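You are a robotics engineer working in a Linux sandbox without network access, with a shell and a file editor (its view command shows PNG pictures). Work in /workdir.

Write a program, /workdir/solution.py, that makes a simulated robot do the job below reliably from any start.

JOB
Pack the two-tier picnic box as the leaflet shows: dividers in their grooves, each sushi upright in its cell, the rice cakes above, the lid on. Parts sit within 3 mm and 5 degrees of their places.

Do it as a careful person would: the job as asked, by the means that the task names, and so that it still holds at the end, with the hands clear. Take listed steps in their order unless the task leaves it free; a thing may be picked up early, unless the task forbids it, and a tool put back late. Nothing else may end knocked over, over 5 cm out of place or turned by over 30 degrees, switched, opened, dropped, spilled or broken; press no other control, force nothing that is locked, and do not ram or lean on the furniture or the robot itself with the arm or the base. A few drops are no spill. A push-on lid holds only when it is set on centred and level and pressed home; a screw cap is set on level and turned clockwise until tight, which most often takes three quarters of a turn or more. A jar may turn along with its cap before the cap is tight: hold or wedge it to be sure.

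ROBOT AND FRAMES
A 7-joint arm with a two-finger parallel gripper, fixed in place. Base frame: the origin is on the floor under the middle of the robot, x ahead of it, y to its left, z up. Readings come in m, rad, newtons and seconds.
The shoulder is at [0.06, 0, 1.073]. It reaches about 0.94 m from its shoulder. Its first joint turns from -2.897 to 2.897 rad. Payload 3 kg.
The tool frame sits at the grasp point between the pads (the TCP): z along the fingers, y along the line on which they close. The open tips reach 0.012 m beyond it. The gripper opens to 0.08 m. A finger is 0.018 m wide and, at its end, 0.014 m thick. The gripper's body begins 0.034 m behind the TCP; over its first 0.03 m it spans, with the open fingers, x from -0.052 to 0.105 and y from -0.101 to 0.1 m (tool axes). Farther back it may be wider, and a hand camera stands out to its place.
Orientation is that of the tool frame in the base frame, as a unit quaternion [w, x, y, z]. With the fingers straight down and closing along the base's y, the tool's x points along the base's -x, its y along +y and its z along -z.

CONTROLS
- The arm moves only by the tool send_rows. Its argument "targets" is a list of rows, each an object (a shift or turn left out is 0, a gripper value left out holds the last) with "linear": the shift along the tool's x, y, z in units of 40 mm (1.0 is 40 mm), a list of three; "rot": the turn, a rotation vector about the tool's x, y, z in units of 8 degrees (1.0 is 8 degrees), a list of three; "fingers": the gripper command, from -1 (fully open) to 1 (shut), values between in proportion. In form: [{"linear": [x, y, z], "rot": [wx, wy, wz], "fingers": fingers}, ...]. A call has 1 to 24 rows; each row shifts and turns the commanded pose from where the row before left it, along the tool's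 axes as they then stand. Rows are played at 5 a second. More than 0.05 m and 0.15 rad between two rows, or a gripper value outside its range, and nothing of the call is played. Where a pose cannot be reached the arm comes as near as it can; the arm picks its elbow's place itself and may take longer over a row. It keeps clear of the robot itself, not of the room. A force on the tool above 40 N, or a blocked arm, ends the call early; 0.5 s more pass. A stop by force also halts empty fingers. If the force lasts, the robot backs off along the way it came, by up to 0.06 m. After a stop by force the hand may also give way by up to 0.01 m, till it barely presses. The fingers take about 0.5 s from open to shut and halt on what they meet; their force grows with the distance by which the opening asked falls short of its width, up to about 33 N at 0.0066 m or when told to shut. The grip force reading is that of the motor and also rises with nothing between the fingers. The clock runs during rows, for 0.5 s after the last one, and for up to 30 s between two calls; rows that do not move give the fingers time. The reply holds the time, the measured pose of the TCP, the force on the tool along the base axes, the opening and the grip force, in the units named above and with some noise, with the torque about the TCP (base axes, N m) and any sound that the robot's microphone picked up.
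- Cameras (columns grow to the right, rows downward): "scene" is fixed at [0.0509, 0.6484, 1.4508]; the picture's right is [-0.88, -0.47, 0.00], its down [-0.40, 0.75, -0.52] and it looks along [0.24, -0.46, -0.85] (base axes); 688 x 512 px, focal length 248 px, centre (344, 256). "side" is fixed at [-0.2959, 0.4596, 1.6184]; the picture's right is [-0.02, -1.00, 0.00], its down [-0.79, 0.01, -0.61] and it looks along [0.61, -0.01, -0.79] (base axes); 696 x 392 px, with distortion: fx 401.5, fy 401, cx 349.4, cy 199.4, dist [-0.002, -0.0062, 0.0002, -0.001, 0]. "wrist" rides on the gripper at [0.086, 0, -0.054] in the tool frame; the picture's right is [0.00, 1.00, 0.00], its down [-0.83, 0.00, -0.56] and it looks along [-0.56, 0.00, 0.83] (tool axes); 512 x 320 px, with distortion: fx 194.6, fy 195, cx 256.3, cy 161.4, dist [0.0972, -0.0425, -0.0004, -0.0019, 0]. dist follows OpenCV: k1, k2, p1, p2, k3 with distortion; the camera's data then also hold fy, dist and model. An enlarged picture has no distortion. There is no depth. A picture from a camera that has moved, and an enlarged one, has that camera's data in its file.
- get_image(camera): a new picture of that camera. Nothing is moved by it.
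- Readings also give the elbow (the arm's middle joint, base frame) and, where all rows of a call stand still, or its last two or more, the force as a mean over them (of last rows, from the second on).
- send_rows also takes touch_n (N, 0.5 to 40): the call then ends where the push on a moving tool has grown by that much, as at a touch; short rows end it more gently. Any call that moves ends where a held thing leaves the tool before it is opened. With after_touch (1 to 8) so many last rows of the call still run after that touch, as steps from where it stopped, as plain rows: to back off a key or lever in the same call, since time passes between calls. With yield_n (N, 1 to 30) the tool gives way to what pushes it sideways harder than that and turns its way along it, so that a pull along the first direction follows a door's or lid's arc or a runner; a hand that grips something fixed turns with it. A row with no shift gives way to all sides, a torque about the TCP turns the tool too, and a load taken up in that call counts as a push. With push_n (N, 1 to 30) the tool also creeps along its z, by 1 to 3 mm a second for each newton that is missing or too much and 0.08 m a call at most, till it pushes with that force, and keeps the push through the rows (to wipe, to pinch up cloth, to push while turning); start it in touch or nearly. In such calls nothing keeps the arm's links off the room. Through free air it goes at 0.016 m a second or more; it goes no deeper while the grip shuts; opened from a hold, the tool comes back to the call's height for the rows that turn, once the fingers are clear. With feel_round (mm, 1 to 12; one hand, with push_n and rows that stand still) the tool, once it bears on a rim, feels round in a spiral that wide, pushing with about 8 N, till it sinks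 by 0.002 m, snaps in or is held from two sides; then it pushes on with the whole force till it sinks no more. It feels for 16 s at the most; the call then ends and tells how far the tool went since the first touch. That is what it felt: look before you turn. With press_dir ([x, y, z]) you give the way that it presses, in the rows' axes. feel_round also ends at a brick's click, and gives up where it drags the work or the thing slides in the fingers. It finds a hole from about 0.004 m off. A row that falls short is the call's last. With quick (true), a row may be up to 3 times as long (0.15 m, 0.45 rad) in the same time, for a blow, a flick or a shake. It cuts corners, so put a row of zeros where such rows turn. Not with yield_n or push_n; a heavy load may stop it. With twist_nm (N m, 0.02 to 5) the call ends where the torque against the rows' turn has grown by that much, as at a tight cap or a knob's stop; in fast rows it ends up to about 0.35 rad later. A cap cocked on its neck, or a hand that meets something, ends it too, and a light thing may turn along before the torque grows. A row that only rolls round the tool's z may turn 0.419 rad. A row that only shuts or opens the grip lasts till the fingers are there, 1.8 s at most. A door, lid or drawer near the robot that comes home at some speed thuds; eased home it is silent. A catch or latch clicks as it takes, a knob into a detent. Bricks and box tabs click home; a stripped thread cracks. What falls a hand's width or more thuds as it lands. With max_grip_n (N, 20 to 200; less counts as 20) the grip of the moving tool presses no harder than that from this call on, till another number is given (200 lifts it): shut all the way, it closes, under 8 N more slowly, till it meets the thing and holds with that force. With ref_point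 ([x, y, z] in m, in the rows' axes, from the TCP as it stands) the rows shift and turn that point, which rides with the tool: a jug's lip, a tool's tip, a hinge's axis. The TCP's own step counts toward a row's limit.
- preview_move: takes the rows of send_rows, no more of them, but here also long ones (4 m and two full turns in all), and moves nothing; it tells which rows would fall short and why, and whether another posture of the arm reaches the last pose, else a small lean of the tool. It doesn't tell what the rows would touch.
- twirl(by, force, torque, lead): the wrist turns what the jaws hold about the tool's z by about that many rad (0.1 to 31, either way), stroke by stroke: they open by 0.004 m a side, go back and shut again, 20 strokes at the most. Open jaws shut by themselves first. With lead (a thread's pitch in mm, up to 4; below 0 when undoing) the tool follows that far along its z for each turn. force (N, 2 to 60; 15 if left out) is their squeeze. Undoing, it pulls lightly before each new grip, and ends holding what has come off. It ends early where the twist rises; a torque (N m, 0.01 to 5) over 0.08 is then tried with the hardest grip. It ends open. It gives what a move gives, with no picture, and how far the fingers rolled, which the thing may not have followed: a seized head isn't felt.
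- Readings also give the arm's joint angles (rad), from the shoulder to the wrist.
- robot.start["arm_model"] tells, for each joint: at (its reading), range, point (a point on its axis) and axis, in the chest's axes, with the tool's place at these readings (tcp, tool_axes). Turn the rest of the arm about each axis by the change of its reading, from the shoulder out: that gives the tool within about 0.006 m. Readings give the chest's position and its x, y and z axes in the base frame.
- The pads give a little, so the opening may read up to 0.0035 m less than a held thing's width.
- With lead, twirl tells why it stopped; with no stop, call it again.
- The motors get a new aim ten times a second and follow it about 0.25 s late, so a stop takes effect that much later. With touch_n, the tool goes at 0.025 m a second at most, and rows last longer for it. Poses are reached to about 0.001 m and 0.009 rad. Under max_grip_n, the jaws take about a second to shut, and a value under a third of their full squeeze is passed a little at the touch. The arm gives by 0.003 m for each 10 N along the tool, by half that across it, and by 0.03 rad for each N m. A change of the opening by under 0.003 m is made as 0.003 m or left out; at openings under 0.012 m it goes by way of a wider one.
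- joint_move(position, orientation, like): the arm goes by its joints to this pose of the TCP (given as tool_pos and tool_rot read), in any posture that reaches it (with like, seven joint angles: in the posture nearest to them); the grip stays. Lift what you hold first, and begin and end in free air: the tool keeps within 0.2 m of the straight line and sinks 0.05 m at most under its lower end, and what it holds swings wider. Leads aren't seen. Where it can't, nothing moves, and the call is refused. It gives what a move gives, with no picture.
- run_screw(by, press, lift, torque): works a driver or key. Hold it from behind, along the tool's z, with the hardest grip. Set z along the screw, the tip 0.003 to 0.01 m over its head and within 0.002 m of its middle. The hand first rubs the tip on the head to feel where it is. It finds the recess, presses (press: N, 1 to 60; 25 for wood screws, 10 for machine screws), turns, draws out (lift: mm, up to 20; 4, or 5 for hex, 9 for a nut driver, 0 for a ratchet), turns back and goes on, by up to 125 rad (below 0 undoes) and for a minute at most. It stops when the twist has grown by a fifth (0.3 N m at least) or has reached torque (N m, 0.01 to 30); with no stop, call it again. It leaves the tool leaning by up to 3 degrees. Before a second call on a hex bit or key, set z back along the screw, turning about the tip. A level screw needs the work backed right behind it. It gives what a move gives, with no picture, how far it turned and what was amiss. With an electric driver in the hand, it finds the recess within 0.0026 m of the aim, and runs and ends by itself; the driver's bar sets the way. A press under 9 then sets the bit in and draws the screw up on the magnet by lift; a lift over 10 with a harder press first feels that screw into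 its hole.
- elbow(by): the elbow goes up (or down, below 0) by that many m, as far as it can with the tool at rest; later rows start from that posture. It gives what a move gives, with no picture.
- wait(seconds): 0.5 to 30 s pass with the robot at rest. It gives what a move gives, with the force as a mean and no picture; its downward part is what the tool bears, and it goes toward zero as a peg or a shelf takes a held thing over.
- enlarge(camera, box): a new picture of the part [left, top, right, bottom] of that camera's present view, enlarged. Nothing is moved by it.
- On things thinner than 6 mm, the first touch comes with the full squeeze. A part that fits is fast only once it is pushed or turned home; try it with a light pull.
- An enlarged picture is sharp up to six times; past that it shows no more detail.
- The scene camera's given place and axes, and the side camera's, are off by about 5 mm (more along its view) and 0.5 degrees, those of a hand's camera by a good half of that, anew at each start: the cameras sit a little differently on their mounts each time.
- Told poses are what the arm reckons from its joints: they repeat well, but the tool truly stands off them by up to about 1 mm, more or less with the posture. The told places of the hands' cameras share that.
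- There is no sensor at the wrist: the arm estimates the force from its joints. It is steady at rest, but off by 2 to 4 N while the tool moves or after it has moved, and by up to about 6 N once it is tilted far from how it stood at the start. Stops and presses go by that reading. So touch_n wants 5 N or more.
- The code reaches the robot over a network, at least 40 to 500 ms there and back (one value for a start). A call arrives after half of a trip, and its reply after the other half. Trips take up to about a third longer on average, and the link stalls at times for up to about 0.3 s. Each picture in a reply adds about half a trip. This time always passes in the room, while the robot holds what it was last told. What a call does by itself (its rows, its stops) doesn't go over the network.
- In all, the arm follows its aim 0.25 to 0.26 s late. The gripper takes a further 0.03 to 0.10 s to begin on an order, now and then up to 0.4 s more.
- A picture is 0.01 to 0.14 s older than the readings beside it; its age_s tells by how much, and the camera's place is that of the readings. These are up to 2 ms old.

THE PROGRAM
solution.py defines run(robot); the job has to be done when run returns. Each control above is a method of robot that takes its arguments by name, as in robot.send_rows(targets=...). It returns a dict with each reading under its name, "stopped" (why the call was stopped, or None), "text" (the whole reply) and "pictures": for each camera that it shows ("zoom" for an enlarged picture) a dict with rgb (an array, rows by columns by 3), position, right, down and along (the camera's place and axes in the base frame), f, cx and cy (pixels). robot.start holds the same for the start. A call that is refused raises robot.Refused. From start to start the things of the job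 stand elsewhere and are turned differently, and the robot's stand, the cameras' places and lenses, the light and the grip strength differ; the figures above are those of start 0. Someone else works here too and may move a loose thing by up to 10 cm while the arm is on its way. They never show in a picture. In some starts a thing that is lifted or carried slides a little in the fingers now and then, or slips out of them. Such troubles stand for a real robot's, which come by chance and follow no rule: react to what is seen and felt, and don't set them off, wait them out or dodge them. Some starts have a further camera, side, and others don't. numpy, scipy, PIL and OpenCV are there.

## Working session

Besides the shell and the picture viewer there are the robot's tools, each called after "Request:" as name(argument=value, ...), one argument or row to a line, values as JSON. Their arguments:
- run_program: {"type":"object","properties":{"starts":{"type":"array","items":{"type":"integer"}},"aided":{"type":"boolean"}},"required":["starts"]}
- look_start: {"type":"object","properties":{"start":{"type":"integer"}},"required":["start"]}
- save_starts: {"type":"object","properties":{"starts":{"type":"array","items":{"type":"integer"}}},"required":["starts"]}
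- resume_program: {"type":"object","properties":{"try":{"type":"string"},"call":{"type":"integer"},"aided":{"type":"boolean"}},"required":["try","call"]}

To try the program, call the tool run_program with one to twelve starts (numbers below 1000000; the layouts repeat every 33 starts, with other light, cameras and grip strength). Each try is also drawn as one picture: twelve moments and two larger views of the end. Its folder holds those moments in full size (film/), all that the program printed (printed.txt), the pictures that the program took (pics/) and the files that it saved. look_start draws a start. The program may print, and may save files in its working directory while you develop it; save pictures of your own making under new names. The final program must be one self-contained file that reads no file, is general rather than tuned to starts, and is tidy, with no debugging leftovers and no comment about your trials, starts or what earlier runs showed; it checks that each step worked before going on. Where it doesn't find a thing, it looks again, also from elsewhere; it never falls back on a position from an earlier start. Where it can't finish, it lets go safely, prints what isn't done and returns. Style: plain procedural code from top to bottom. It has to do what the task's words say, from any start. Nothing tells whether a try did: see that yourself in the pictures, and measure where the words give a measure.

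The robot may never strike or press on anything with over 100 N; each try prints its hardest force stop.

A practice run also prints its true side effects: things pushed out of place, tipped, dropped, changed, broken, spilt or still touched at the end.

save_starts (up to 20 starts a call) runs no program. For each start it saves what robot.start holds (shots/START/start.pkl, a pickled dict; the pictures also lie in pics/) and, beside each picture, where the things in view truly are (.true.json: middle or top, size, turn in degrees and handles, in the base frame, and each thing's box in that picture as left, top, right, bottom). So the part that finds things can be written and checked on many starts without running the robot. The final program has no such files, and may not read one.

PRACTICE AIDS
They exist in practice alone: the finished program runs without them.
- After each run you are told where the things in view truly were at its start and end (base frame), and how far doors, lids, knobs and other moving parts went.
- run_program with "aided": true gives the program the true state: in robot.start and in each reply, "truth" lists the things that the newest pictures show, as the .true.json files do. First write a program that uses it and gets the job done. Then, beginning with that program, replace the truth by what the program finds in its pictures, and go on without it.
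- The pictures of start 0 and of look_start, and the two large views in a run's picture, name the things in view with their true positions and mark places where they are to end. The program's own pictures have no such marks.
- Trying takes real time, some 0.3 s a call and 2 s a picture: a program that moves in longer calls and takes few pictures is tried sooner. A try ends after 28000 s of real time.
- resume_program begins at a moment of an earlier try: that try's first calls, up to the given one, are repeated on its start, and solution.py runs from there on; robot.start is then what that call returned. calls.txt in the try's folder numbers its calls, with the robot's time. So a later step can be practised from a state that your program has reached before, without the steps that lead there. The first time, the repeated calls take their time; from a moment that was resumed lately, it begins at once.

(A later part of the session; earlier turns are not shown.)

```bash
cd /workdir && cat dev/p4.py dev/p5.py
```

```text
# ---------------------------------------------------------------- the food

# Each kind: the colour that shows from above, the radius of that patch, and the shape.
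FOOD = {
    'tuna': ('tuna', 15.5 * MM, 'dome'), 'salmon': ('salmon', 15.5 * MM, 'dome'), 'egg': ('egg', 15.5 * MM, 'dome'),
    'cucumber': ('green', 8.5 * MM, 'roll'), 'plum': ('plum', 9.2 * MM, 'roll'),
    'pink': ('pink', 20 * MM, 'cake'), 'green': ('green', 20 * MM, 'cake'),
}

# Each shape: its profile as (height, radius) in mm, and the height at which its colour begins.
SHAPES = {
    'dome': ([(0, 10), (4.2, 15.4), (11, 16.3), (13.6, 16.7), (16, 17), (19.5, 16), (22.5, 14.1), (25.3, 10.9),
              (27.2, 7.2), (28.2, 3)], 13.6),
    'roll': ([(0, 16), (1, 17), (26.6, 17), (27.6, 16)], 27.6),
    'cake': ([(0, 16), (6, 20), (13, 22.3), (16.7, 21.2), (26.8, 14.5), (29.2, 9.3), (30, 1)], 13),
}
PACKED_COLOURS = {'tuna': 'blueness', 'egg': 'yellowness'}     # against the red tier and its golden dividers
ROLL_RICE = 15.4 * MM
FOOD_MIDDLE = 14 * MM * UP
BODIES = {shape: np.vstack([circle(r * MM, z * MM)[0] for z, r in profile]) for shape, (profile, _) in SHAPES.items()}


def food_model(kind, packed=False):
    colour, radius, shape = FOOD[kind]
    colour = PACKED_COLOURS.get(kind, colour) if packed else colour
    profile, waist = np.array(SHAPES[shape][0]) * MM, SHAPES[shape][1] * MM

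    def edges(eye):
        outline = silhouette(BODIES[shape], eye, 'darkness' if shape == 'roll' else colour)
        if shape == 'roll':
            face = [circle(radius, waist, colour), circle(ROLL_RICE, waist, 'white')]
            flanks = (outline[0][:, 2] > 3 * MM) & (outline[0][:, 2] < waist - 3 * MM)
            return [part(outline, flanks)] + (face if unit(eye - waist * UP)[2] > 0.2 else [])
        belt = circle(np.interp(waist, *profile.T), waist, colour, 50)
        facing = np.sum(unit(belt[0] * [1, 1, 0]) * unit(eye - belt[0]), 1) > 0.08
        found = [part(outline, outline[0][:, 2] > waist + 0.3 * MM), part(belt, facing)]
        if shape == 'dome' and unit(eye - profile[-1, 0] * UP)[2] > 0.3:
            points, tangents, _ = circle(*profile[-1, ::-1], count=20)
            found.append((points, -tangents, colour))
        return found

    return edges


def squashed_model(kind, width):
    """The model of a piece of food that is squeezed to this width along its y axis."""
    scale, edges = np.array([1, min(1, width / np.ptp(BODIES[FOOD[kind][2]][:, 1])), 1]), food_model(kind)
    return lambda eye: [(points * scale, unit(ways * scale), colour) for points, ways, colour in edges(eye / scale)]


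def spot_food(picture):
    """Round patches of the foods' colours and sizes, as (kind, rough middle, merit)."""
    origin, found = camera(picture)[:3, 3], []
    ring = circle(1.0, 0.0, count=20)[0]
    for kind, (colour, radius, shape) in FOOD.items():
        match = likeness(picture, colour)
        mask = np.zeros_like(picture.open_view)
        cv2.drawContours(mask, [outline for outline, _ in blobs(picture, match > 0.5, 8)], -1, 1, -1)
        depth = cv2.distanceTransform(mask, cv2.DIST_L2, 5)
        rows, columns = np.nonzero((depth >= cv2.dilate(depth, np.ones((7, 7)))) & (depth > 1.5))
        if not len(rows):
            continue
        height = now.table + (31 if shape == 'roll' else 23) * MM
        for middle, room in zip(onto_level(picture, np.c_[columns, rows], height), depth[rows, columns]):
            way = middle - origin
            if not 0.4 < room * project(picture, middle)[1] / picture.focal[0] / radius < 1.6 or length(way) > 0.55:
                continue
            around = ring if shape == 'roll' else ring @ turn(shortest_turn(UP, -way)).T

            def share(image, *sizes):
                spots = project(picture, middle + radius * np.vstack([around * size for size in sizes]))[0]
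                shown = sample(picture.open_view, spots) > 0
                return sample(image, spots)[shown].mean() if shown.mean() > 0.6 else np.nan

            for _ in range(3):
                points = middle + radius * np.vstack([around * size for size in (0.7, 1.0, 1.2)])
                weights = sample(match, project(picture, points)[0]) + 1e-3
                middle = onto_level(picture, project(picture, weights @ points / weights.sum())[0], height)[0]
            merit = share(match, 0.45, 0.7) - share(match, 1.4, 1.6)
            if shape == 'roll':
                merit *= min(1, 2 * share(likeness(picture, 'white'), 1.4))
            elif kind in ('egg', 'tuna'):
                merit -= max(0, share(likeness(picture, 'black'), 1.2, 1.4) - 0.5)
            if merit > 0.5:
                found.append((kind, middle, merit))
    found.sort(key=lambda item: -item[2])
    return [item for i, item in enumerate(found)
            if all(length((item[1] - other[1])[:2]) > 22 * MM for other in found[:i])]


def overlap(picture, kind, place):
    """How well the coloured patch that a piece of food would show covers the one in the picture."""
    colour, radius, shape = FOOD[kind]
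    body, waist = BODIES[shape], SHAPES[shape][1] * MM
    expected, near = np.zeros_like(picture.open_view), np.zeros_like(picture.open_view)
    cover(picture, apply(place, circle(radius, waist)[0] if shape == 'roll' else body[body[:, 2] >= waist]), expected, 1)
    if apply(inverse(place), camera(picture)[:3, 3])[2] < waist:
        cover(picture, apply(place, body[body[:, 2] <= waist]), expected, 0)
    cover(picture, apply(place, 1.25 * (body - FOOD_MIDDLE) + FOOD_MIDDLE), near, 1)
    seen = (likeness(picture, colour) > 0.5) & (near & picture.open_view > 0)
    expected = expected & picture.open_view > 0
    return np.sum(seen & expected), np.sum(seen | expected)


def fit_food(kind, pictures, middle):
    """The pose of a piece of food near this point, however it lies, and how well it matches."""
    model, results = food_model(kind), []

    def attempt(middle, tilt, spread, bonus):
        start = pose(middle - turn(tilt) @ FOOD_MIDDLE, turn(tilt))
        place, share = fit(pictures, model, start, [20 * MM] * 3 + [spread] * 2 + [0], np.array([9, 6, 3, 2, 1]) * MM)
        both, either = np.sum([overlap(picture, kind, place) for picture in pictures], 0)
        results.append((0.3 * share + 0.7 * both / max(either, 1) + bonus, place))

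    attempt(middle, np.zeros(3), 0, 0.035)
    middle = apply(results[0][1], FOOD_MIDDLE) if results[0][0] > 0.5 else middle
    for tilt, count in ((0, 1), (35, 5), (80, 6), (125, 6)):
        for heading in np.arange(count) * 2 * np.pi / count:
            attempt(middle, spin(heading)[:, 0] * tilt * DEG, 40 * DEG, 0.0)
        merit, place = max(results, key=lambda result: result[0])
        if merit > 0.9:
            break
    return place, merit


# ---------------------------------------------------------------- what stands where, and the room between

@dataclass(eq=False)
class Thing:
    kind: str
    place: np.ndarray
    host: object = None     # the tier in or on which it has been set


def ring_points(half, height, spacing):
    return np.vstack([points for points, _, _ in rectangle(half, height, None, spacing)])


def sheet_points(half, height, spacing):
    x, y = np.meshgrid(*(np.linspace(-size, size, round(2 * size / spacing) + 1) for size in half))
    return np.c_[x.ravel(), y.ravel(), np.full(x.size, height)]


def surface_points(kind):
    """Points on those parts of a thing that the hand could run into."""
    if kind in FOOD:
        return BODIES[FOOD[kind][2]]
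    if kind in DIVIDER_LENGTH:
        return np.vstack([ring_points([DIVIDER_LENGTH[kind] / 2, DIVIDER_THICKNESS / 2], height, spacing)
                          for height, spacing in ((DIVIDER_HEIGHT, 1.5 * MM), (12 * MM, 4 * MM), (0, 20 * MM))])
    if kind == 'lid':
        return np.vstack([sheet_points(TIER_HALF, LID_TOP, 7 * MM), sheet_points(HANDLE_HALF, HANDLE_TOP, 3 * MM),
                          ring_points(TIER_HALF, LID_TOP, 2 * MM), ring_points(TIER_HALF, 0, 20 * MM)])
    ribs = [(0, TIER_INNER_HALF[1] - 3 * MM)] if kind == 'upper' else [
        (SHORT_GROOVE, TIER_INNER_HALF[1] - 3 * MM), (TIER_INNER_HALF[0] - 3 * MM, LONG_GROOVE)]
    return np.vstack([ring_points(TIER_INNER_HALF, TIER_HEIGHT, MM), ring_points(TIER_HALF, TIER_HEIGHT, 2 * MM),
                      ring_points(TIER_INNER_HALF, 32 * MM, 4 * MM), sheet_points(TIER_INNER_HALF, TIER_FLOOR, 12 * MM)]
                     + [ring_points(TIER_HALF, height * MM, 5 * MM) for height in (0, 17, 34)]
                     + [sheet_points([4 * MM, 4 * MM], RIB_TOP, 4 * MM) + [x * a, y * b, 0]
                        for (x, y), a, b in product(ribs, (1, -1), (1, -1))])


SURFACES = {kind: surface_points(kind) for kind in [*FOOD, *DIVIDER_LENGTH, 'lid', 'lower', 'upper']}


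def things(*kinds):
    return [thing for thing in now.things if thing.kind in kinds]


def loose(*kinds):
    return [thing for thing in things(*kinds) if thing.host is None and thing is not now.held]


def base(thing):
    return thing if thing.host is None else base(thing.host)


def stack(thing):
    """A thing and all that moves with it."""
    return [other for other in now.things if base(other) is base(thing)]


def relocate(thing, place):
    change = place @ np.linalg.inv(thing.place)
    for other in stack(thing):
        other.place = change @ other.place


def extent(kind, margin=0.0):
    return np.array([SURFACES[kind].min(0) - margin, SURFACES[kind].max(0) + margin])


def centre(thing):
    return apply(thing.place, extent(thing.kind).mean(0))


def tilt(place):
    return angle_between(place[:3, 2], UP)


def carried():
    """The pose of the held thing."""
    return now.tool @ inverse(now.grip)


def obstacles(*but):
    return np.vstack([now.leaflet, now.rails] + [apply(thing.place, SURFACES[thing.kind]) for thing in now.things
                                                 if thing not in but and base(thing) is not now.held])


def around(points, centre, close=0.07, far=0.26):
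    """All the points close to a place, and some of those farther off."""
    distance = np.linalg.norm(points[:, :2] - centre[:2], axis=1)
    return np.vstack([points[distance < close], points[(distance >= close) & (distance < far)][::3]])


def box_distance(boxes, points):
    if not len(points):
        return 1.0
    gaps = np.maximum(boxes[:, None, 0] - points, points - boxes[:, None, 1])
    outside = np.maximum(gaps, 0)
    return float(np.sqrt(np.einsum('ijk,ijk->ij', outside, outside).min()) or gaps.max(2).min())


def lowest(tool, boxes):
    """The height of the lowest corner of some of the hand's boxes."""
    slope = tool[2, :3] * [1, -np.sign(tool[2, 1]), 1]
    return tool[2, 3] + np.minimum(boxes[:, 0] * slope, boxes[:, 1] * slope).sum(1).min()


def clearance(tool, opening, points, floor=None, load=None):
    """The least distance of the hand, the wrist and a load from the points and from a level floor."""
    floor = now.table if floor is None else floor
    boxes, local, wrist = hand_boxes(opening), apply(inverse(tool), points), wrist_state(tool)[2]
    local[:, 1] = np.abs(local[:, 1])
    room = min(box_distance(boxes, local[local[:, 2] < 0.04]), lowest(tool, boxes) - floor,
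               min(np.linalg.norm(points - wrist, axis=1).min(initial=1), wrist[2] - floor) - WRIST_RADIUS)
    if load is not None:
        place, box = tool @ inverse(now.grip), extent(load.kind)
        room = min(room, box_distance(box[None], apply(inverse(place), points)),
                   apply(place, corners(*box))[:, 2].min() - floor)
    return room


def strain(tools, spare=5 * MM):
    """How awkward tool poses are for the arm; infinite beyond its reach."""
    distance, twist, _ = wrist_state(tools)
    lean = np.arccos(np.clip(-tools[..., 2, 2], -1, 1))
    end_stop = np.minimum(twist - TWIST_MIN, TWIST_MAX - twist)
    cost = ((lean / (30 * DEG)) ** 2 + np.maximum(0, 1 - (WRIST_FAR - distance) / 0.03) ** 2
            + np.maximum(0, 1 - end_stop / (20 * DEG)) + 0.08 * np.abs(twist - wrist_state(now.tool)[1]))
    possible = (distance > WRIST_NEAR) & (distance < WRIST_FAR - spare) & (end_stop > spare * 10) & (lean < 56 * DEG)
    return np.where(possible, cost, np.inf)


def best_tool(tools, extra, opening, points, ample, least, bound=np.inf, spare=5 * MM):
    """The easiest of these tool poses that leaves room for the hand, as (cost, index)."""
    costs, best = strain(tools, spare) + extra, (bound, None)
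    for index in np.argsort(costs):
        if costs[index] >= best[0]:
            break
        room = clearance(tools[index], opening, points)
        cost = costs[index] + 3 * max(0, (ample - room) / (ample - least)) ** 2
        if room >= least and cost < best[0]:
            best = cost, index
    return best if best[1] is not None else (np.inf, None)


# ---------------------------------------------------------------- travelling and looking

def lifted(tool, height, pull=0.0):
    """The pose at another height, drawn toward the robot by pull."""
    toward = unit((now.shoulder - tool[:3, 3]) * [1, 1, 0])
    return within_reach(pose(tool[:3, 3] + (height - tool[2, 3]) * UP + pull * toward, tool[:3, :3]))


def route(goal, opening):
    """Stations of the lowest way up, across and down that keeps clear of everything."""
    points, start = obstacles(), now.tool

    def free(a, b, margin, floor=None):
        return all(clearance(tool, opening, around(points, tool[:3, 3], far=0.32), floor, now.held) > margin
                   for tool in map(within_reach, line(a, b, 0.015)))

    ends = [min(clearance(tool, opening, points, None, now.held), 8 * MM) - 1.5 * MM for tool in (start, goal)]
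    far = length((goal - start)[:2, 3]) > 0.03
    for rise, pull in product((0, 0.015, 0.03, 0.05, 0.08, 0.12, 0.17, 0.24), (0, 0.1)):
        height = max(start[2, 3], goal[2, 3]) + rise
        over = [lifted(start, height), lifted(start, height, pull), lifted(goal, height, pull), lifted(goal, height)]
        if (all(free(a, b, 12 * MM, now.table + 0.045 * far) for a, b in zip(over, over[1:]))
                and free(start, over[0], ends[0]) and free(over[3], goal, ends[1])):
            return [start, *over, goal]
    raise Trouble('there is no free way for the hand')


def unwind():
    """High over the table, bring the arm back to its plain posture with the elbow up."""
    heading = bearing(now.tool[:3, 3] - now.shoulder)
    high = pose([*(now.shoulder + 0.45 * spin(heading)[:, 0])[:2], now.table + 0.42], hand(heading))
    follow(line(now.tool, lifted(now.tool, high[2, 3])) + line(lifted(now.tool, high[2, 3]), high))
    keep(now.robot.joint_move(position=high[:3, 3].tolist(), like=[heading, -0.3, 0, 2.2, 0, 1.0, 0],
                              orientation=np.roll(Rotation.from_matrix(high[:3, :3]).as_quat(), 1).tolist()))


def travel(goal, opening=None):
    """Go to a pose in free air. A stop on the way is a reason to check what is held."""
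    for _ in range(4):
        if abs(now.joints[2]) > 0.8:
            keep(now.robot.elbow(by=0.2))
        if abs(now.joints[2]) > 1.4:
            unwind()
        stations = route(goal, max(now.opening, opening or 0))
        step = 0.028 if now.held is not None else 0.045
        path = [within_reach(tool) for a, b in zip(stations, stations[1:])
                if np.abs(a - b).max() > MM for tool in line(a, b, step)]
        stopped = follow(path + [within_reach(goal)], opening)
        distance, angle = miss(within_reach(goal))
        if stopped and now.held is not None:
            check_grip()
        if not stopped and distance < 6 * MM and angle < 3 * DEG:
            return
    raise Trouble('the arm does not get to its pose')


def viewpoint(point, distance, slant=32 * DEG, headings=None, earlier=(), but=()):
    """A tool pose from which the camera sees a point well, and from another side than the earlier pictures."""
    options, points = [], around(obstacles(*but), point, far=0.4)
    headings = np.arange(0, 360, 15) * DEG if headings is None else headings
    for heading, farther in product(headings, (1, 1.3, 1.7)):
        way = np.sin(slant) * spin(heading)[:, 0] - np.cos(slant) * UP
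        tool = within_reach(pose(point - farther * distance * way - hand(heading) @ now.mount[:3, 3], hand(heading)))
        eye = tool @ now.mount
        sight = unit(point - eye[:3, 3])
        stray = angle_between(sight, way)
        alike = sum(max(0, 1 - angle_between(sight, point - camera(other)[:3, 3]) / (65 * DEG)) for other in earlier)
        if stray < 24 * DEG:
            cost = strain(lifted(tool, tool[2, 3], 0.03), 0) + 2 * stray + farther + 4 * alike
            options.append((cost, tool, sight))
    best, whole = (np.inf, None), around(obstacles(), point, far=0.4)
    for cost, tool, sight in sorted(options, key=lambda option: option[0]):
        if cost < best[0] and clearance(tool, FULL_OPENING, whole, None, now.held) > 15 * MM:
            ahead = (point - points) @ sight
            aside = np.linalg.norm(np.cross(points - point, sight), axis=1)[ahead > 8 * MM]
            cost += 3 * max(0, 1 - aside.min(initial=1) / (18 * MM))
            best = min(best, (cost, tool), key=lambda option: option[0])
    if best[1] is None:
        raise Trouble('the camera cannot get a view')
    return best[1]


def hull(kind, margin):
    """Points whose convex outline takes in a thing of this kind."""
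    if kind in FOOD:
        return FOOD_MIDDLE + (SURFACES[kind] - FOOD_MIDDLE) * (1 + margin / (15 * MM))
    return corners(*extent(kind, margin))


def look(thing=None, margin=10 * MM):
    """A picture past what is held; with a thing, enlarged to where it is thought to be."""
    picture = take(None if thing is None else apply(thing.place, hull(thing.kind, margin)))
    if now.held is not None:
        cover(picture, apply(carried(), hull(now.held.kind, 3 * MM)), picture.open_view, 0)
    return picture
```

```bash
cd /workdir && cat dev/p6.py; cat dev/dbg.py
```

```text
# ---------------------------------------------------------------- finding things

STOCK = {'lower': 1, 'upper': 1, 'lid': 1, 'tuna': 2, 'salmon': 2, 'egg': 2, 'cucumber': 2, 'plum': 1,
         'pink': 2, 'green': 2}
TIERS = ('lower', 'upper')
FLAT = np.array([20 * MM, 20 * MM, 0, 0, 0, 10 * DEG])
FREE = np.array([20 * MM] * 3 + [10 * DEG] * 3)
COARSE, FINE = np.array([20, 12, 6, 3, 1.5]) * MM, np.array([6, 3, 1.5, 1]) * MM
OVERVIEW_HEIGHT = 0.31


def model(kind):
    if kind in FOOD:
        return food_model(kind)
    if kind in DIVIDER_LENGTH:
        return divider_model(kind)
    return lid_edges if kind == 'lid' else tier_edges


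def facing(place, way):
    """Of the two poses that a half turn makes alike, the one whose y axis points more this way."""
    return place if place[:3, 1] @ way >= 0 else place @ pose([0, 0, 0], spin(np.pi))


def over_box(point):
    """Whether a point lies within the outline of a tier or the lid."""
    return any(np.all(np.abs(apply(inverse(part.place), point)[:2]) < TIER_HALF) for part in things(*TIERS, 'lid'))


def notice_box(picture):
    """Note the tiers and the lid in a wide picture: new ones, and those that have been moved."""
    for kinds, places in ((TIERS, spot_tiers(picture)), (('lid',), spot_lids(picture, now.table))):
        for place in places:
            known = [thing for thing in things(*kinds) if thing is not now.held]
            nearest = min(known, key=lambda thing: length((thing.place - place)[:3, 3]), default=None)
            distance = np.inf if nearest is None else length((nearest.place - place)[:3, 3])
            if distance > 0.13 and len(things(*kinds)) < len(kinds):
                now.things.append(Thing(kinds[-1], place))
            elif distance > 15 * MM and nearest is not None:
                place[2, 3] = nearest.place[2, 3]
                place, share = fit([picture], model(nearest.kind), place, FLAT, COARSE)
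                if share > 0.7:
                    relocate(nearest, facing(place, nearest.place[:3, 1]))


def notice_food(picture):
    """Note the food in a wide picture. Returns the pieces that it shows."""
    eye, shown = camera(picture)[:3, 3], []
    for kind, middle, _ in spot_food(picture):
        sight = unit(middle - eye)
        same = [thing for thing in things(kind) if length(np.cross(centre(thing) - eye, sight)) < 22 * MM]
        if not same and not over_box(middle):
            same = [Thing(kind, pose([*middle[:2], now.table], np.eye(3)))]
            now.things += same
        shown += same
    for kind in FOOD:
        missed = [thing for thing in loose(kind) if thing not in shown and in_view(picture, [centre(thing)])[0]]
        missed.sort(key=lambda thing: length(centre(thing) - eye))
        for thing in missed[:max(0, len(things(kind)) - STOCK[kind])]:
            now.things.remove(thing)
    return shown


def notice(picture):
    notice_box(picture)
    return notice_food(picture)


def overviews():
    """Tool poses high over the table, on arcs round the robot."""
    for radius, way in ((0.53, 1), (0.36, -1), (0.66, 1)):
        for offset in np.array([-56, -28, 0, 28, 56]) * way * DEG:
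            heading = now.table_bearing + offset
            position = now.shoulder + radius * spin(heading)[:, 0]
            yield within_reach(pose([*position[:2], now.table + OVERVIEW_HEIGHT], hand(heading)))


def look_round(found):
    """Look over the table till found() holds."""
    for tool in overviews():
        if found():
            return
        travel(tool, None if now.held else FULL_OPENING)
        now.views.append(look())
        notice(now.views[-1])


def views_of(thing, distance, count=2):
    """Enlarged pictures of a thing from different sides."""
    pictures = []
    for _ in range(count):
        travel(viewpoint(centre(thing), distance, earlier=pictures, but=stack(thing)))
        pictures.append(look(thing))
    return pictures


def begin(robot):
    """Find where the table is, from the tiers in the first pictures."""
    now.robot = robot
    keep(robot.start)
    now.shoulder = np.array(robot.start['chest position']) + robot.start['arm_model']['point'][0]
    now.correction, now.things, now.views, now.held = np.eye(4), [], [], None
    now.leaflet = now.rails = np.zeros((0, 3))
    raws = robot.start['pictures']
    now.gains = balance([raws['wrist']])
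    now.lens = develop(raws['wrist'], now.gains, True)
    now.mount = inverse(now.tool) @ now.lens.told
    tiers = [place for name, raw in raws.items() for place in spot_tiers(develop(raw, balance([raw]), name == 'wrist'))]
    for heading in np.array([0, 30, 60, 90, 60, 30, 0, -30, -60, -90]) * DEG:
        if not tiers:
            position = now.shoulder + 0.45 * spin(heading)[:, 0]
            follow(line(now.tool, pose([*position[:2], robot.start['tool_pos'][2]], hand(heading))))
            tiers = spot_tiers(take())
    if not tiers:
        raise Trouble('no tier is to be seen')
    middle = np.median([place[:3, 3] for place in tiers], 0)
    now.table, now.table_bearing = middle[2], bearing(middle - now.shoulder)


def calibrate(tier):
    """Fit the camera's seat on the hand to views of a tier and of the finger pads."""
    pads = take(apply(now.tool, corners(*np.array([[-12, -56, -9], [12, 56, 14]]) * MM)))
    pads.open_view[:] = 1
    pictures = views_of(tier, 0.25, 4)
    place, share = fit(pictures, tier_edges, tier.place, LEVEL, np.r_[COARSE, MM], [pads])
    if share < 0.6:
        now.correction = np.eye(4)
        raise Trouble('the views of a tier do not agree')
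    tier.place = place
    return pictures


def survey():
    """Find everything on the table, and tell the tiers apart."""
    now.things, now.views, now.rack = [], [], None
    travel(list(overviews())[2], FULL_OPENING)
    now.gains = balance([now.robot.get_image(camera='wrist')['pictures']['wrist']])
    look_round(lambda: len(now.views) >= 5 and len(things(*TIERS)) == 2 and spot_leaflet(now.views) is not None)
    if len(things(*TIERS)) < 2:
        raise Trouble('a tier is missing')
    leaflet = spot_leaflet(now.views)
    now.leaflet = now.leaflet if leaflet is None else leaflet
    near, far = sorted(things(*TIERS), key=lambda tier: length(centre(tier) - now.shoulder))
    pictures = {near: calibrate(near), far: views_of(far, 0.25)}
    far.place, share = fit(pictures[far], tier_edges, far.place, LEVEL, COARSE)
    if share < 0.6:
        raise Trouble('the views of a tier do not agree')
    lower = max(pictures, key=lambda tier: np.mean([grooves(picture, tier.place) for picture in pictures[tier]]))
    lower.kind, lower.place = 'lower', facing(lower.place, centre(lower) - now.shoulder)
    now.table, now.things = min(near.place[2, 3], far.place[2, 3]), [near, far]
    for picture in now.views:
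        notice(picture)
    look_round(lambda: all(len(things(kind)) >= count for kind, count in STOCK.items()))
    find_dividers()


def find_dividers():
    """Look at the rack for its dividers."""
    if now.rack is None:
        racks = [rack for rack in map(spot_rack, now.views) if rack]
        if not racks:
            raise Trouble('the rack is not to be seen')
        now.rack = max(racks, key=lambda rack: rack[0])[1]
    for _ in range(3):
        before, across = now.rack, bearing(now.rack[:3, 1]) + np.array([0, np.pi])
        travel(viewpoint(before[:3, 3] + 20 * MM * UP, 0.26, 28 * DEG, across, but=things(*DIVIDER_LENGTH)))
        now.rack = (spot_rack(look()) or (0, before))[1]
        if length((now.rack - before)[:3, 3]) < 20 * MM:
            break
    picture = take(apply(now.rack, slab([0.11, 0.1], 0, 25 * MM)))
    now.things = [thing for thing in now.things if thing not in loose(*DIVIDER_LENGTH)]
    for kind, place in spot_dividers(picture, now.rack):
        if not over_box(place[:3, 3]):
            now.things.append(Thing('plain' if kind == 'short' and notches(picture, place) < 0.4 else kind, place))
    offsets = [apply(inverse(now.rack), thing.place[:3, 3]) for thing in loose(*DIVIDER_LENGTH)]
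    if len(offsets) > 2:
        rail = sheet_points([9 * MM, np.ptp(offsets, 0)[1] / 2 + 16 * MM], 12 * MM, 4 * MM) + np.mean(offsets, 0)
        now.rails = apply(now.rack, np.vstack([rail + [side * 56 * MM, 0, 0] for side in (1, -1)]))


def search(picture, thing):
    """Look for a rigid thing all round its last place. Returns whether it is there."""
    others = [other for other in things(*TIERS) if other not in stack(thing)]
    rim, tries = ring_points(TIER_HALF, extent(thing.kind)[1, 2], 10 * MM), []
    for x, y, angle in product(*[np.arange(-105, 106, 35) * MM] * 2, np.array([0, -20, 20]) * DEG):
        place, share = fit([picture], model(thing.kind), nudged(thing.place, [x, y, 0, 0, 0, angle]), FLAT, COARSE[:4])
        if share > 0.6 and all(length((other.place - place)[:2, 3]) > 0.1 for other in others):
            tries.append((share * in_view(picture, apply(place, rim)).mean(), place))
    merit, place = max(tries, key=lambda result: result[0], default=(0, None))
    if merit > 0.3:
        relocate(thing, facing(place, thing.place[:3, 1]))
    return merit > 0.3


def examine_food(thing):
    """Measure a piece of food from two sides. Returns the pictures."""
    travel(viewpoint(centre(thing), 0.16, but=[thing]), FULL_OPENING)
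    wide = look()
    notice(wide)
    sights = [middle for kind, middle, _ in spot_food(wide) if kind == thing.kind]
    middle = min(sights, key=lambda middle: length(middle - centre(thing)), default=centre(thing))
    if thing not in now.things:
        raise Trouble(f'the {thing.kind} piece is not where it was')
    if length((middle - centre(thing))[:2]) < 25 * MM:
        thing.place[:2, 3] += (middle - centre(thing))[:2]
    pictures = [look(thing, 14 * MM)]
    travel(viewpoint(centre(thing), 0.16, earlier=pictures, but=[thing]))
    pictures.append(look(thing, 14 * MM))
    place, merit = fit_food(thing.kind, pictures, centre(thing))
    if merit < 0.6:
        now.things.remove(thing)
        notice(look())
        raise Trouble(f'the {thing.kind} piece is not where it was')
    thing.place = place
    return pictures


def examine(thing):
    """Measure a thing from two sides. Returns the pictures."""
    if thing.kind in FOOD:
        return examine_food(thing)
    if thing.kind in DIVIDER_LENGTH:
        travel(viewpoint(centre(thing), 0.2, 18 * DEG, bearing(thing.place[:3, 1]) + np.array([0, np.pi]), but=[thing]))
        pictures = [look(thing)]
    else:
        pictures = views_of(thing, 0.25)
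    place, share = fit(pictures, model(thing.kind), thing.place, FLAT, FINE)
    if share > 0.45:
        relocate(thing, place)
        return pictures
    picture = look()
    notice(picture)
    if thing.kind in DIVIDER_LENGTH:
        find_dividers()
    elif not search(picture, thing):
        old = thing.place
        look_round(lambda: thing.place is not old)
    raise Trouble(f'the {thing.kind} part is not where it was')


def rim_in_sight(tier, tool):
    """How many of a tier's four walls the camera would see well past the held thing."""
    view = SimpleNamespace(**{**vars(now.lens), 'told': tool @ now.mount, 'open_view': np.ones_like(now.lens.open_view)})
    mask_fingers(view, tool)
    if now.held is not None:
        cover(view, apply(tool @ inverse(now.grip), hull(now.held.kind, 5 * MM)), view.open_view, 0)
    return sum(min(in_view(view, apply(tier.place, points)).sum() / 14, 1) for points, _, _ in tier_edges(None))


def refit(tier, picture):
    """Correct a tier's pose from a close picture. Returns whether the tier is about where it was."""
    place, share = fit([picture], tier_edges, tier.place, [5 * MM, 5 * MM, 0.1 * MM, 0, 0, 3 * DEG], FINE)
    if share > 0.55:
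        relocate(tier, place)
    return share > 0.55


def track(tier, tool):
    """Measure a tier from this pose, or from one near it that shows more of its rim."""
    shifts = np.array(list(product(*[np.arange(-120, 121, 30) * MM] * 2, (0, 0.04, 0.08, 0.13, 0.18))))
    shifts = shifts[np.argsort(np.linalg.norm(shifts, axis=1))]
    for _ in range(3):
        points, best = around(obstacles(), tool[:3, 3], far=0.45), (np.inf, tool)
        for shift in shifts:
            if length(shift) - 4 * 0.2 > best[0]:
                break
            moved = within_reach(pose(tool[:3, 3] + shift, tool[:3, :3]))
            cost = length((moved - tool)[:3, 3]) - 0.2 * rim_in_sight(tier, moved)
            if cost < best[0] and clearance(moved, now.opening, points, None, now.held) > 5 * MM:
                best = cost, moved
        travel(best[1])
        if refit(tier, look(tier)):
            return
        old = tier.place
        if not search(look(), tier):
            look_round(lambda: tier.place is not old)
        tool = within_reach(tier.place @ inverse(old) @ tool)
    raise Trouble(f'the {tier.kind} tier is not where it was')


def colour_share(colour, points):
    """How much of this colour the wide pictures show at points, where most of them agree."""
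    seen = [np.where(in_view(view, points), sample(likeness(view, colour), project(view, points)[0]), np.nan)
            for view in now.views]
    return float(np.ma.median(np.ma.masked_invalid(seen), axis=0).filled(0).mean())


def free_spot(near):
    """A place on the bare table, within easy reach and away from everything."""
    outline = cv2.convexHull(np.array([centre(thing)[:2] for thing in now.things] + now.outline, np.float32))
    points, options = obstacles()[::3, :2], []
    for x, y in product(np.arange(-0.75, 0.75, 0.02), repeat=2):
        spot = np.array([*(now.shoulder[:2] + [x, y]), now.table])
        if 0.42 < np.hypot(x, y) < 0.72 and cv2.pointPolygonTest(outline, tuple(spot[:2]), True) > -0.02:
            disc = spot + np.vstack([circle(radius * MM, 0, count=12)[0] for radius in (12, 24, 36)])
            if colour_share('white', disc) > 0.93:
                room = min(np.linalg.norm(points - spot[:2], axis=1).min(), 0.11)
                options.append((length(spot - near) - 6 * room + abs(np.hypot(x, y) - 0.6), spot))
    if not options:
        raise Trouble('there is no free place on the table')
    return min(options, key=lambda option: option[0])[1]


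# ======== debug hooks (not part of the final program)
import time as _time, pickle as _pickle, traceback as _tb
np.set_printoptions(precision=1, suppress=True, linewidth=200)
_LOG = open('log.txt', 'w'); _S = SimpleNamespace(t=0, call=0, pic=0, truth=[], depth=0, recs=[], raw=None)
def _log(*a):
    print(f'[{_S.t:6.1f} c{_S.call} p{_S.pic}]' + ' ' * _S.depth, *a, file=_LOG, flush=True)
def _ps(T): return f"{np.round(T[:3,3]*1000,1)} y{np.degrees(bearing(T[:3,0])):.1f} t{np.degrees(angle_between(T[:3,2],UP)):.1f}"
_NAMES = dict(lower='lower', upper='upper', lid='lid', long='long', short='short', plain='plain', tuna='tuna', salmon='salmon', egg='egg', cucumber='cucumber', plum='plum', pink='pink', green='green')
def _err(kind, place):
    c = apply(place, extent(kind).mean(0)); T = [t for t in _S.truth if _NAMES[kind] in t['name']]
    if not T: return ''
    t = min(T, key=lambda t: length(c - t['centre']))
    if length(c - t['centre']) > 0.15: return ''
    return f"ERR{(c - t['centre']) * 1e3} tilt{t['tilt']}" + ('' if kind in FOOD else f" dyaw{wrap(bearing(place[:3,0]) / DEG - t['yaw'], 180):.1f}")
class _Proxy:
    def __init__(s, r): s._r = r
    def __getattr__(s, n):
        f = getattr(s._r, n)
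        if n in ('start', 'Refused'): return f
        def g(**k):
            r = f(**k); _S.call += 1; _S.t = r.get('time_s', _S.t)
            if n in ('get_image', 'enlarge'):
                _S.pic += 1
                if 'truth' in r: _S.truth = r['truth']
            if n in ('elbow', 'joint_move'): _log('POSTURE', n, now.joints, np.array(r['joint angles']))
            if 'out of reach' in r.get('text', ''): _log('SHORT', r['text'].split('out of reach')[1][:130].replace('\n', ' '))
            if r.get('stopped'): _log('STOP', n, len(k.get('targets', [])), {a: b for a, b in k.items() if a != 'targets'}, r['stopped'][:110], 'F', np.array(r['ft_force']))
            for line_ in r.get('text', '').split('\n'):
                if 'sound' in line_.lower() or 'heard' in line_.lower(): _log('SOUND', line_[:120])
            return r
        return g
def _wrap(name, after=None, before=None):
    f = globals()[name]
    def g(*a, **k):
        if before: _log(name, before(*a, **k))
        _S.depth += 1; t0 = _time.process_time()
        try: r = f(*a, **k)
        except Trouble as e:
            _log(name, 'TROUBLE', e); raise
        finally: _S.depth -= 1
        if after: _log(name, '->', after(r, *a, **k), f'({_time.process_time() - t0:.1f}s)')
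        return r
    globals()[name] = g
_develop = develop
def develop(raw, gains, on_hand):
    p = _develop(raw, gains, on_hand); p.raw = raw; p.n = _S.pic; return p
def _rec(tag, pics, **k):
    _S.recs.append(dict(tag=tag, t=_S.t, pics=[dict(raw=p.raw, tool=p.tool, opening=p.opening, view=np.packbits(p.open_view), n=p.n) for p in pics], correction=now.correction, gains=now.gains, table=getattr(now, 'table', 0), truth=_S.truth, **k))
_fit = fit
def fit(pictures, model_, start, spread, reaches, pads=()):
    import sys
    r = _fit(pictures, model_, start, spread, reaches, pads); who = sys._getframe(1).f_code.co_name
    if who in _WATCH:
        L = sys._getframe(1).f_locals; th = L.get('thing') or (now.held if who == 'match_end' and spread[1] == 0 else None) or L.get('tier') or L.get('far')
        d = inverse(start) @ r[0]
        _log('fit', who, th.kind, f'share {r[1]:.2f} d{d[:3,3]*1e3} r{turn_vector(d[:3,:3])/DEG}', _err(th.kind, r[0]))
        _rec(who, pictures, kind=th.kind, start=start, place=r[0], share=r[1])
    return r
_WATCH = {'match_end', 'check_grip', 'pick', 'track', 'examine', 'calibrate', 'survey', 'inspect', 'refit'}
def _ff(r, kind, pictures, middle):
    _rec('food', pictures, kind=kind, start=pose(middle, np.eye(3)), place=r[0], share=r[1]); return f'{kind} {r[1]:.2f} {_ps(r[0])} {_err(kind, r[0])}'
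_wrap('fit_food', _ff)
_wrap('survey', lambda r: f'table {now.table*1e3:.1f} leaflet {len(now.leaflet)} corr {now.correction[:3,3]*1e3} {turn_vector(now.correction[:3,:3])/DEG}\n' + '\n'.join(f'      {t.kind} {_ps(t.place)} d{length((centre(t)-now.shoulder)[:2]):.3f}' for t in now.things))
_wrap('find_dividers', lambda r: [t.kind for t in loose(*DIVIDER_LENGTH)])
_wrap('pack', None, lambda s: f'==================== {s}')
def _gs(g):
    z = g[:3, 2]; return f'lean {np.degrees(angle_between(z, -UP)):.0f} at {g[:3,3]*1e3}'
_wrap('plan', lambda r, *a: f'{r[0]:.1f} ' + (_gs(r[2].tool) + f' worldlean {np.degrees(angle_between((r[1] @ r[2].tool)[:3,2], -UP)):.0f}' if r[2] else ''))
_wrap('pick', lambda r, *a: f'opening {now.opening*1e3:.1f} squeeze {now.squeeze:.1f}')
_wrap('restage', None, lambda *a: '')
_wrap('square_up', None, lambda *a: ''); _wrap('put_away', None, lambda *a: '')
_wrap('notches', lambda r, *a: round(r, 2))
_wrap('search', lambda r, *a: r)
def _lg():
    _S.j3 = 0
    h = [t for t in things(*TIERS) if t is not now.held]; h = min(h, key=lambda t: length((carried() - t.place)[:3, 3] - 0.02 * UP))
    return f'{now.held.kind} rel {h.kind} {_ps(inverse(h.place) @ carried())} F{now.force} open {now.opening*1e3:.1f} sq {now.squeeze:.1f}'
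_wrap('let_go', None, _lg)
_wrap('inspect', lambda r, *a: f'{_ps(r[0])} share {r[1]:.2f}'); _wrap('close_softly', lambda r, *a: f'{now.opening*1e3:.1f} {now.squeeze:.1f}')
_wrap('travel'); _wrap('set_down'); _wrap('examine')
_run = run
def run(robot):
    t0 = _time.time()
    try: _run(_Proxy(robot))
    except Exception: _log(_tb.format_exc()); print(_tb.format_exc()[-120:])
    _log('END real', round(_time.time() - t0), 'cpu', round(_time.process_time()))
    _pickle.dump(dict(recs=_S.recs, now={k: v for k, v in vars(now).items() if k in ('shoulder', 'table', 'mount', 'leaflet', 'rails')}), open('recs.pkl', 'wb'))
```

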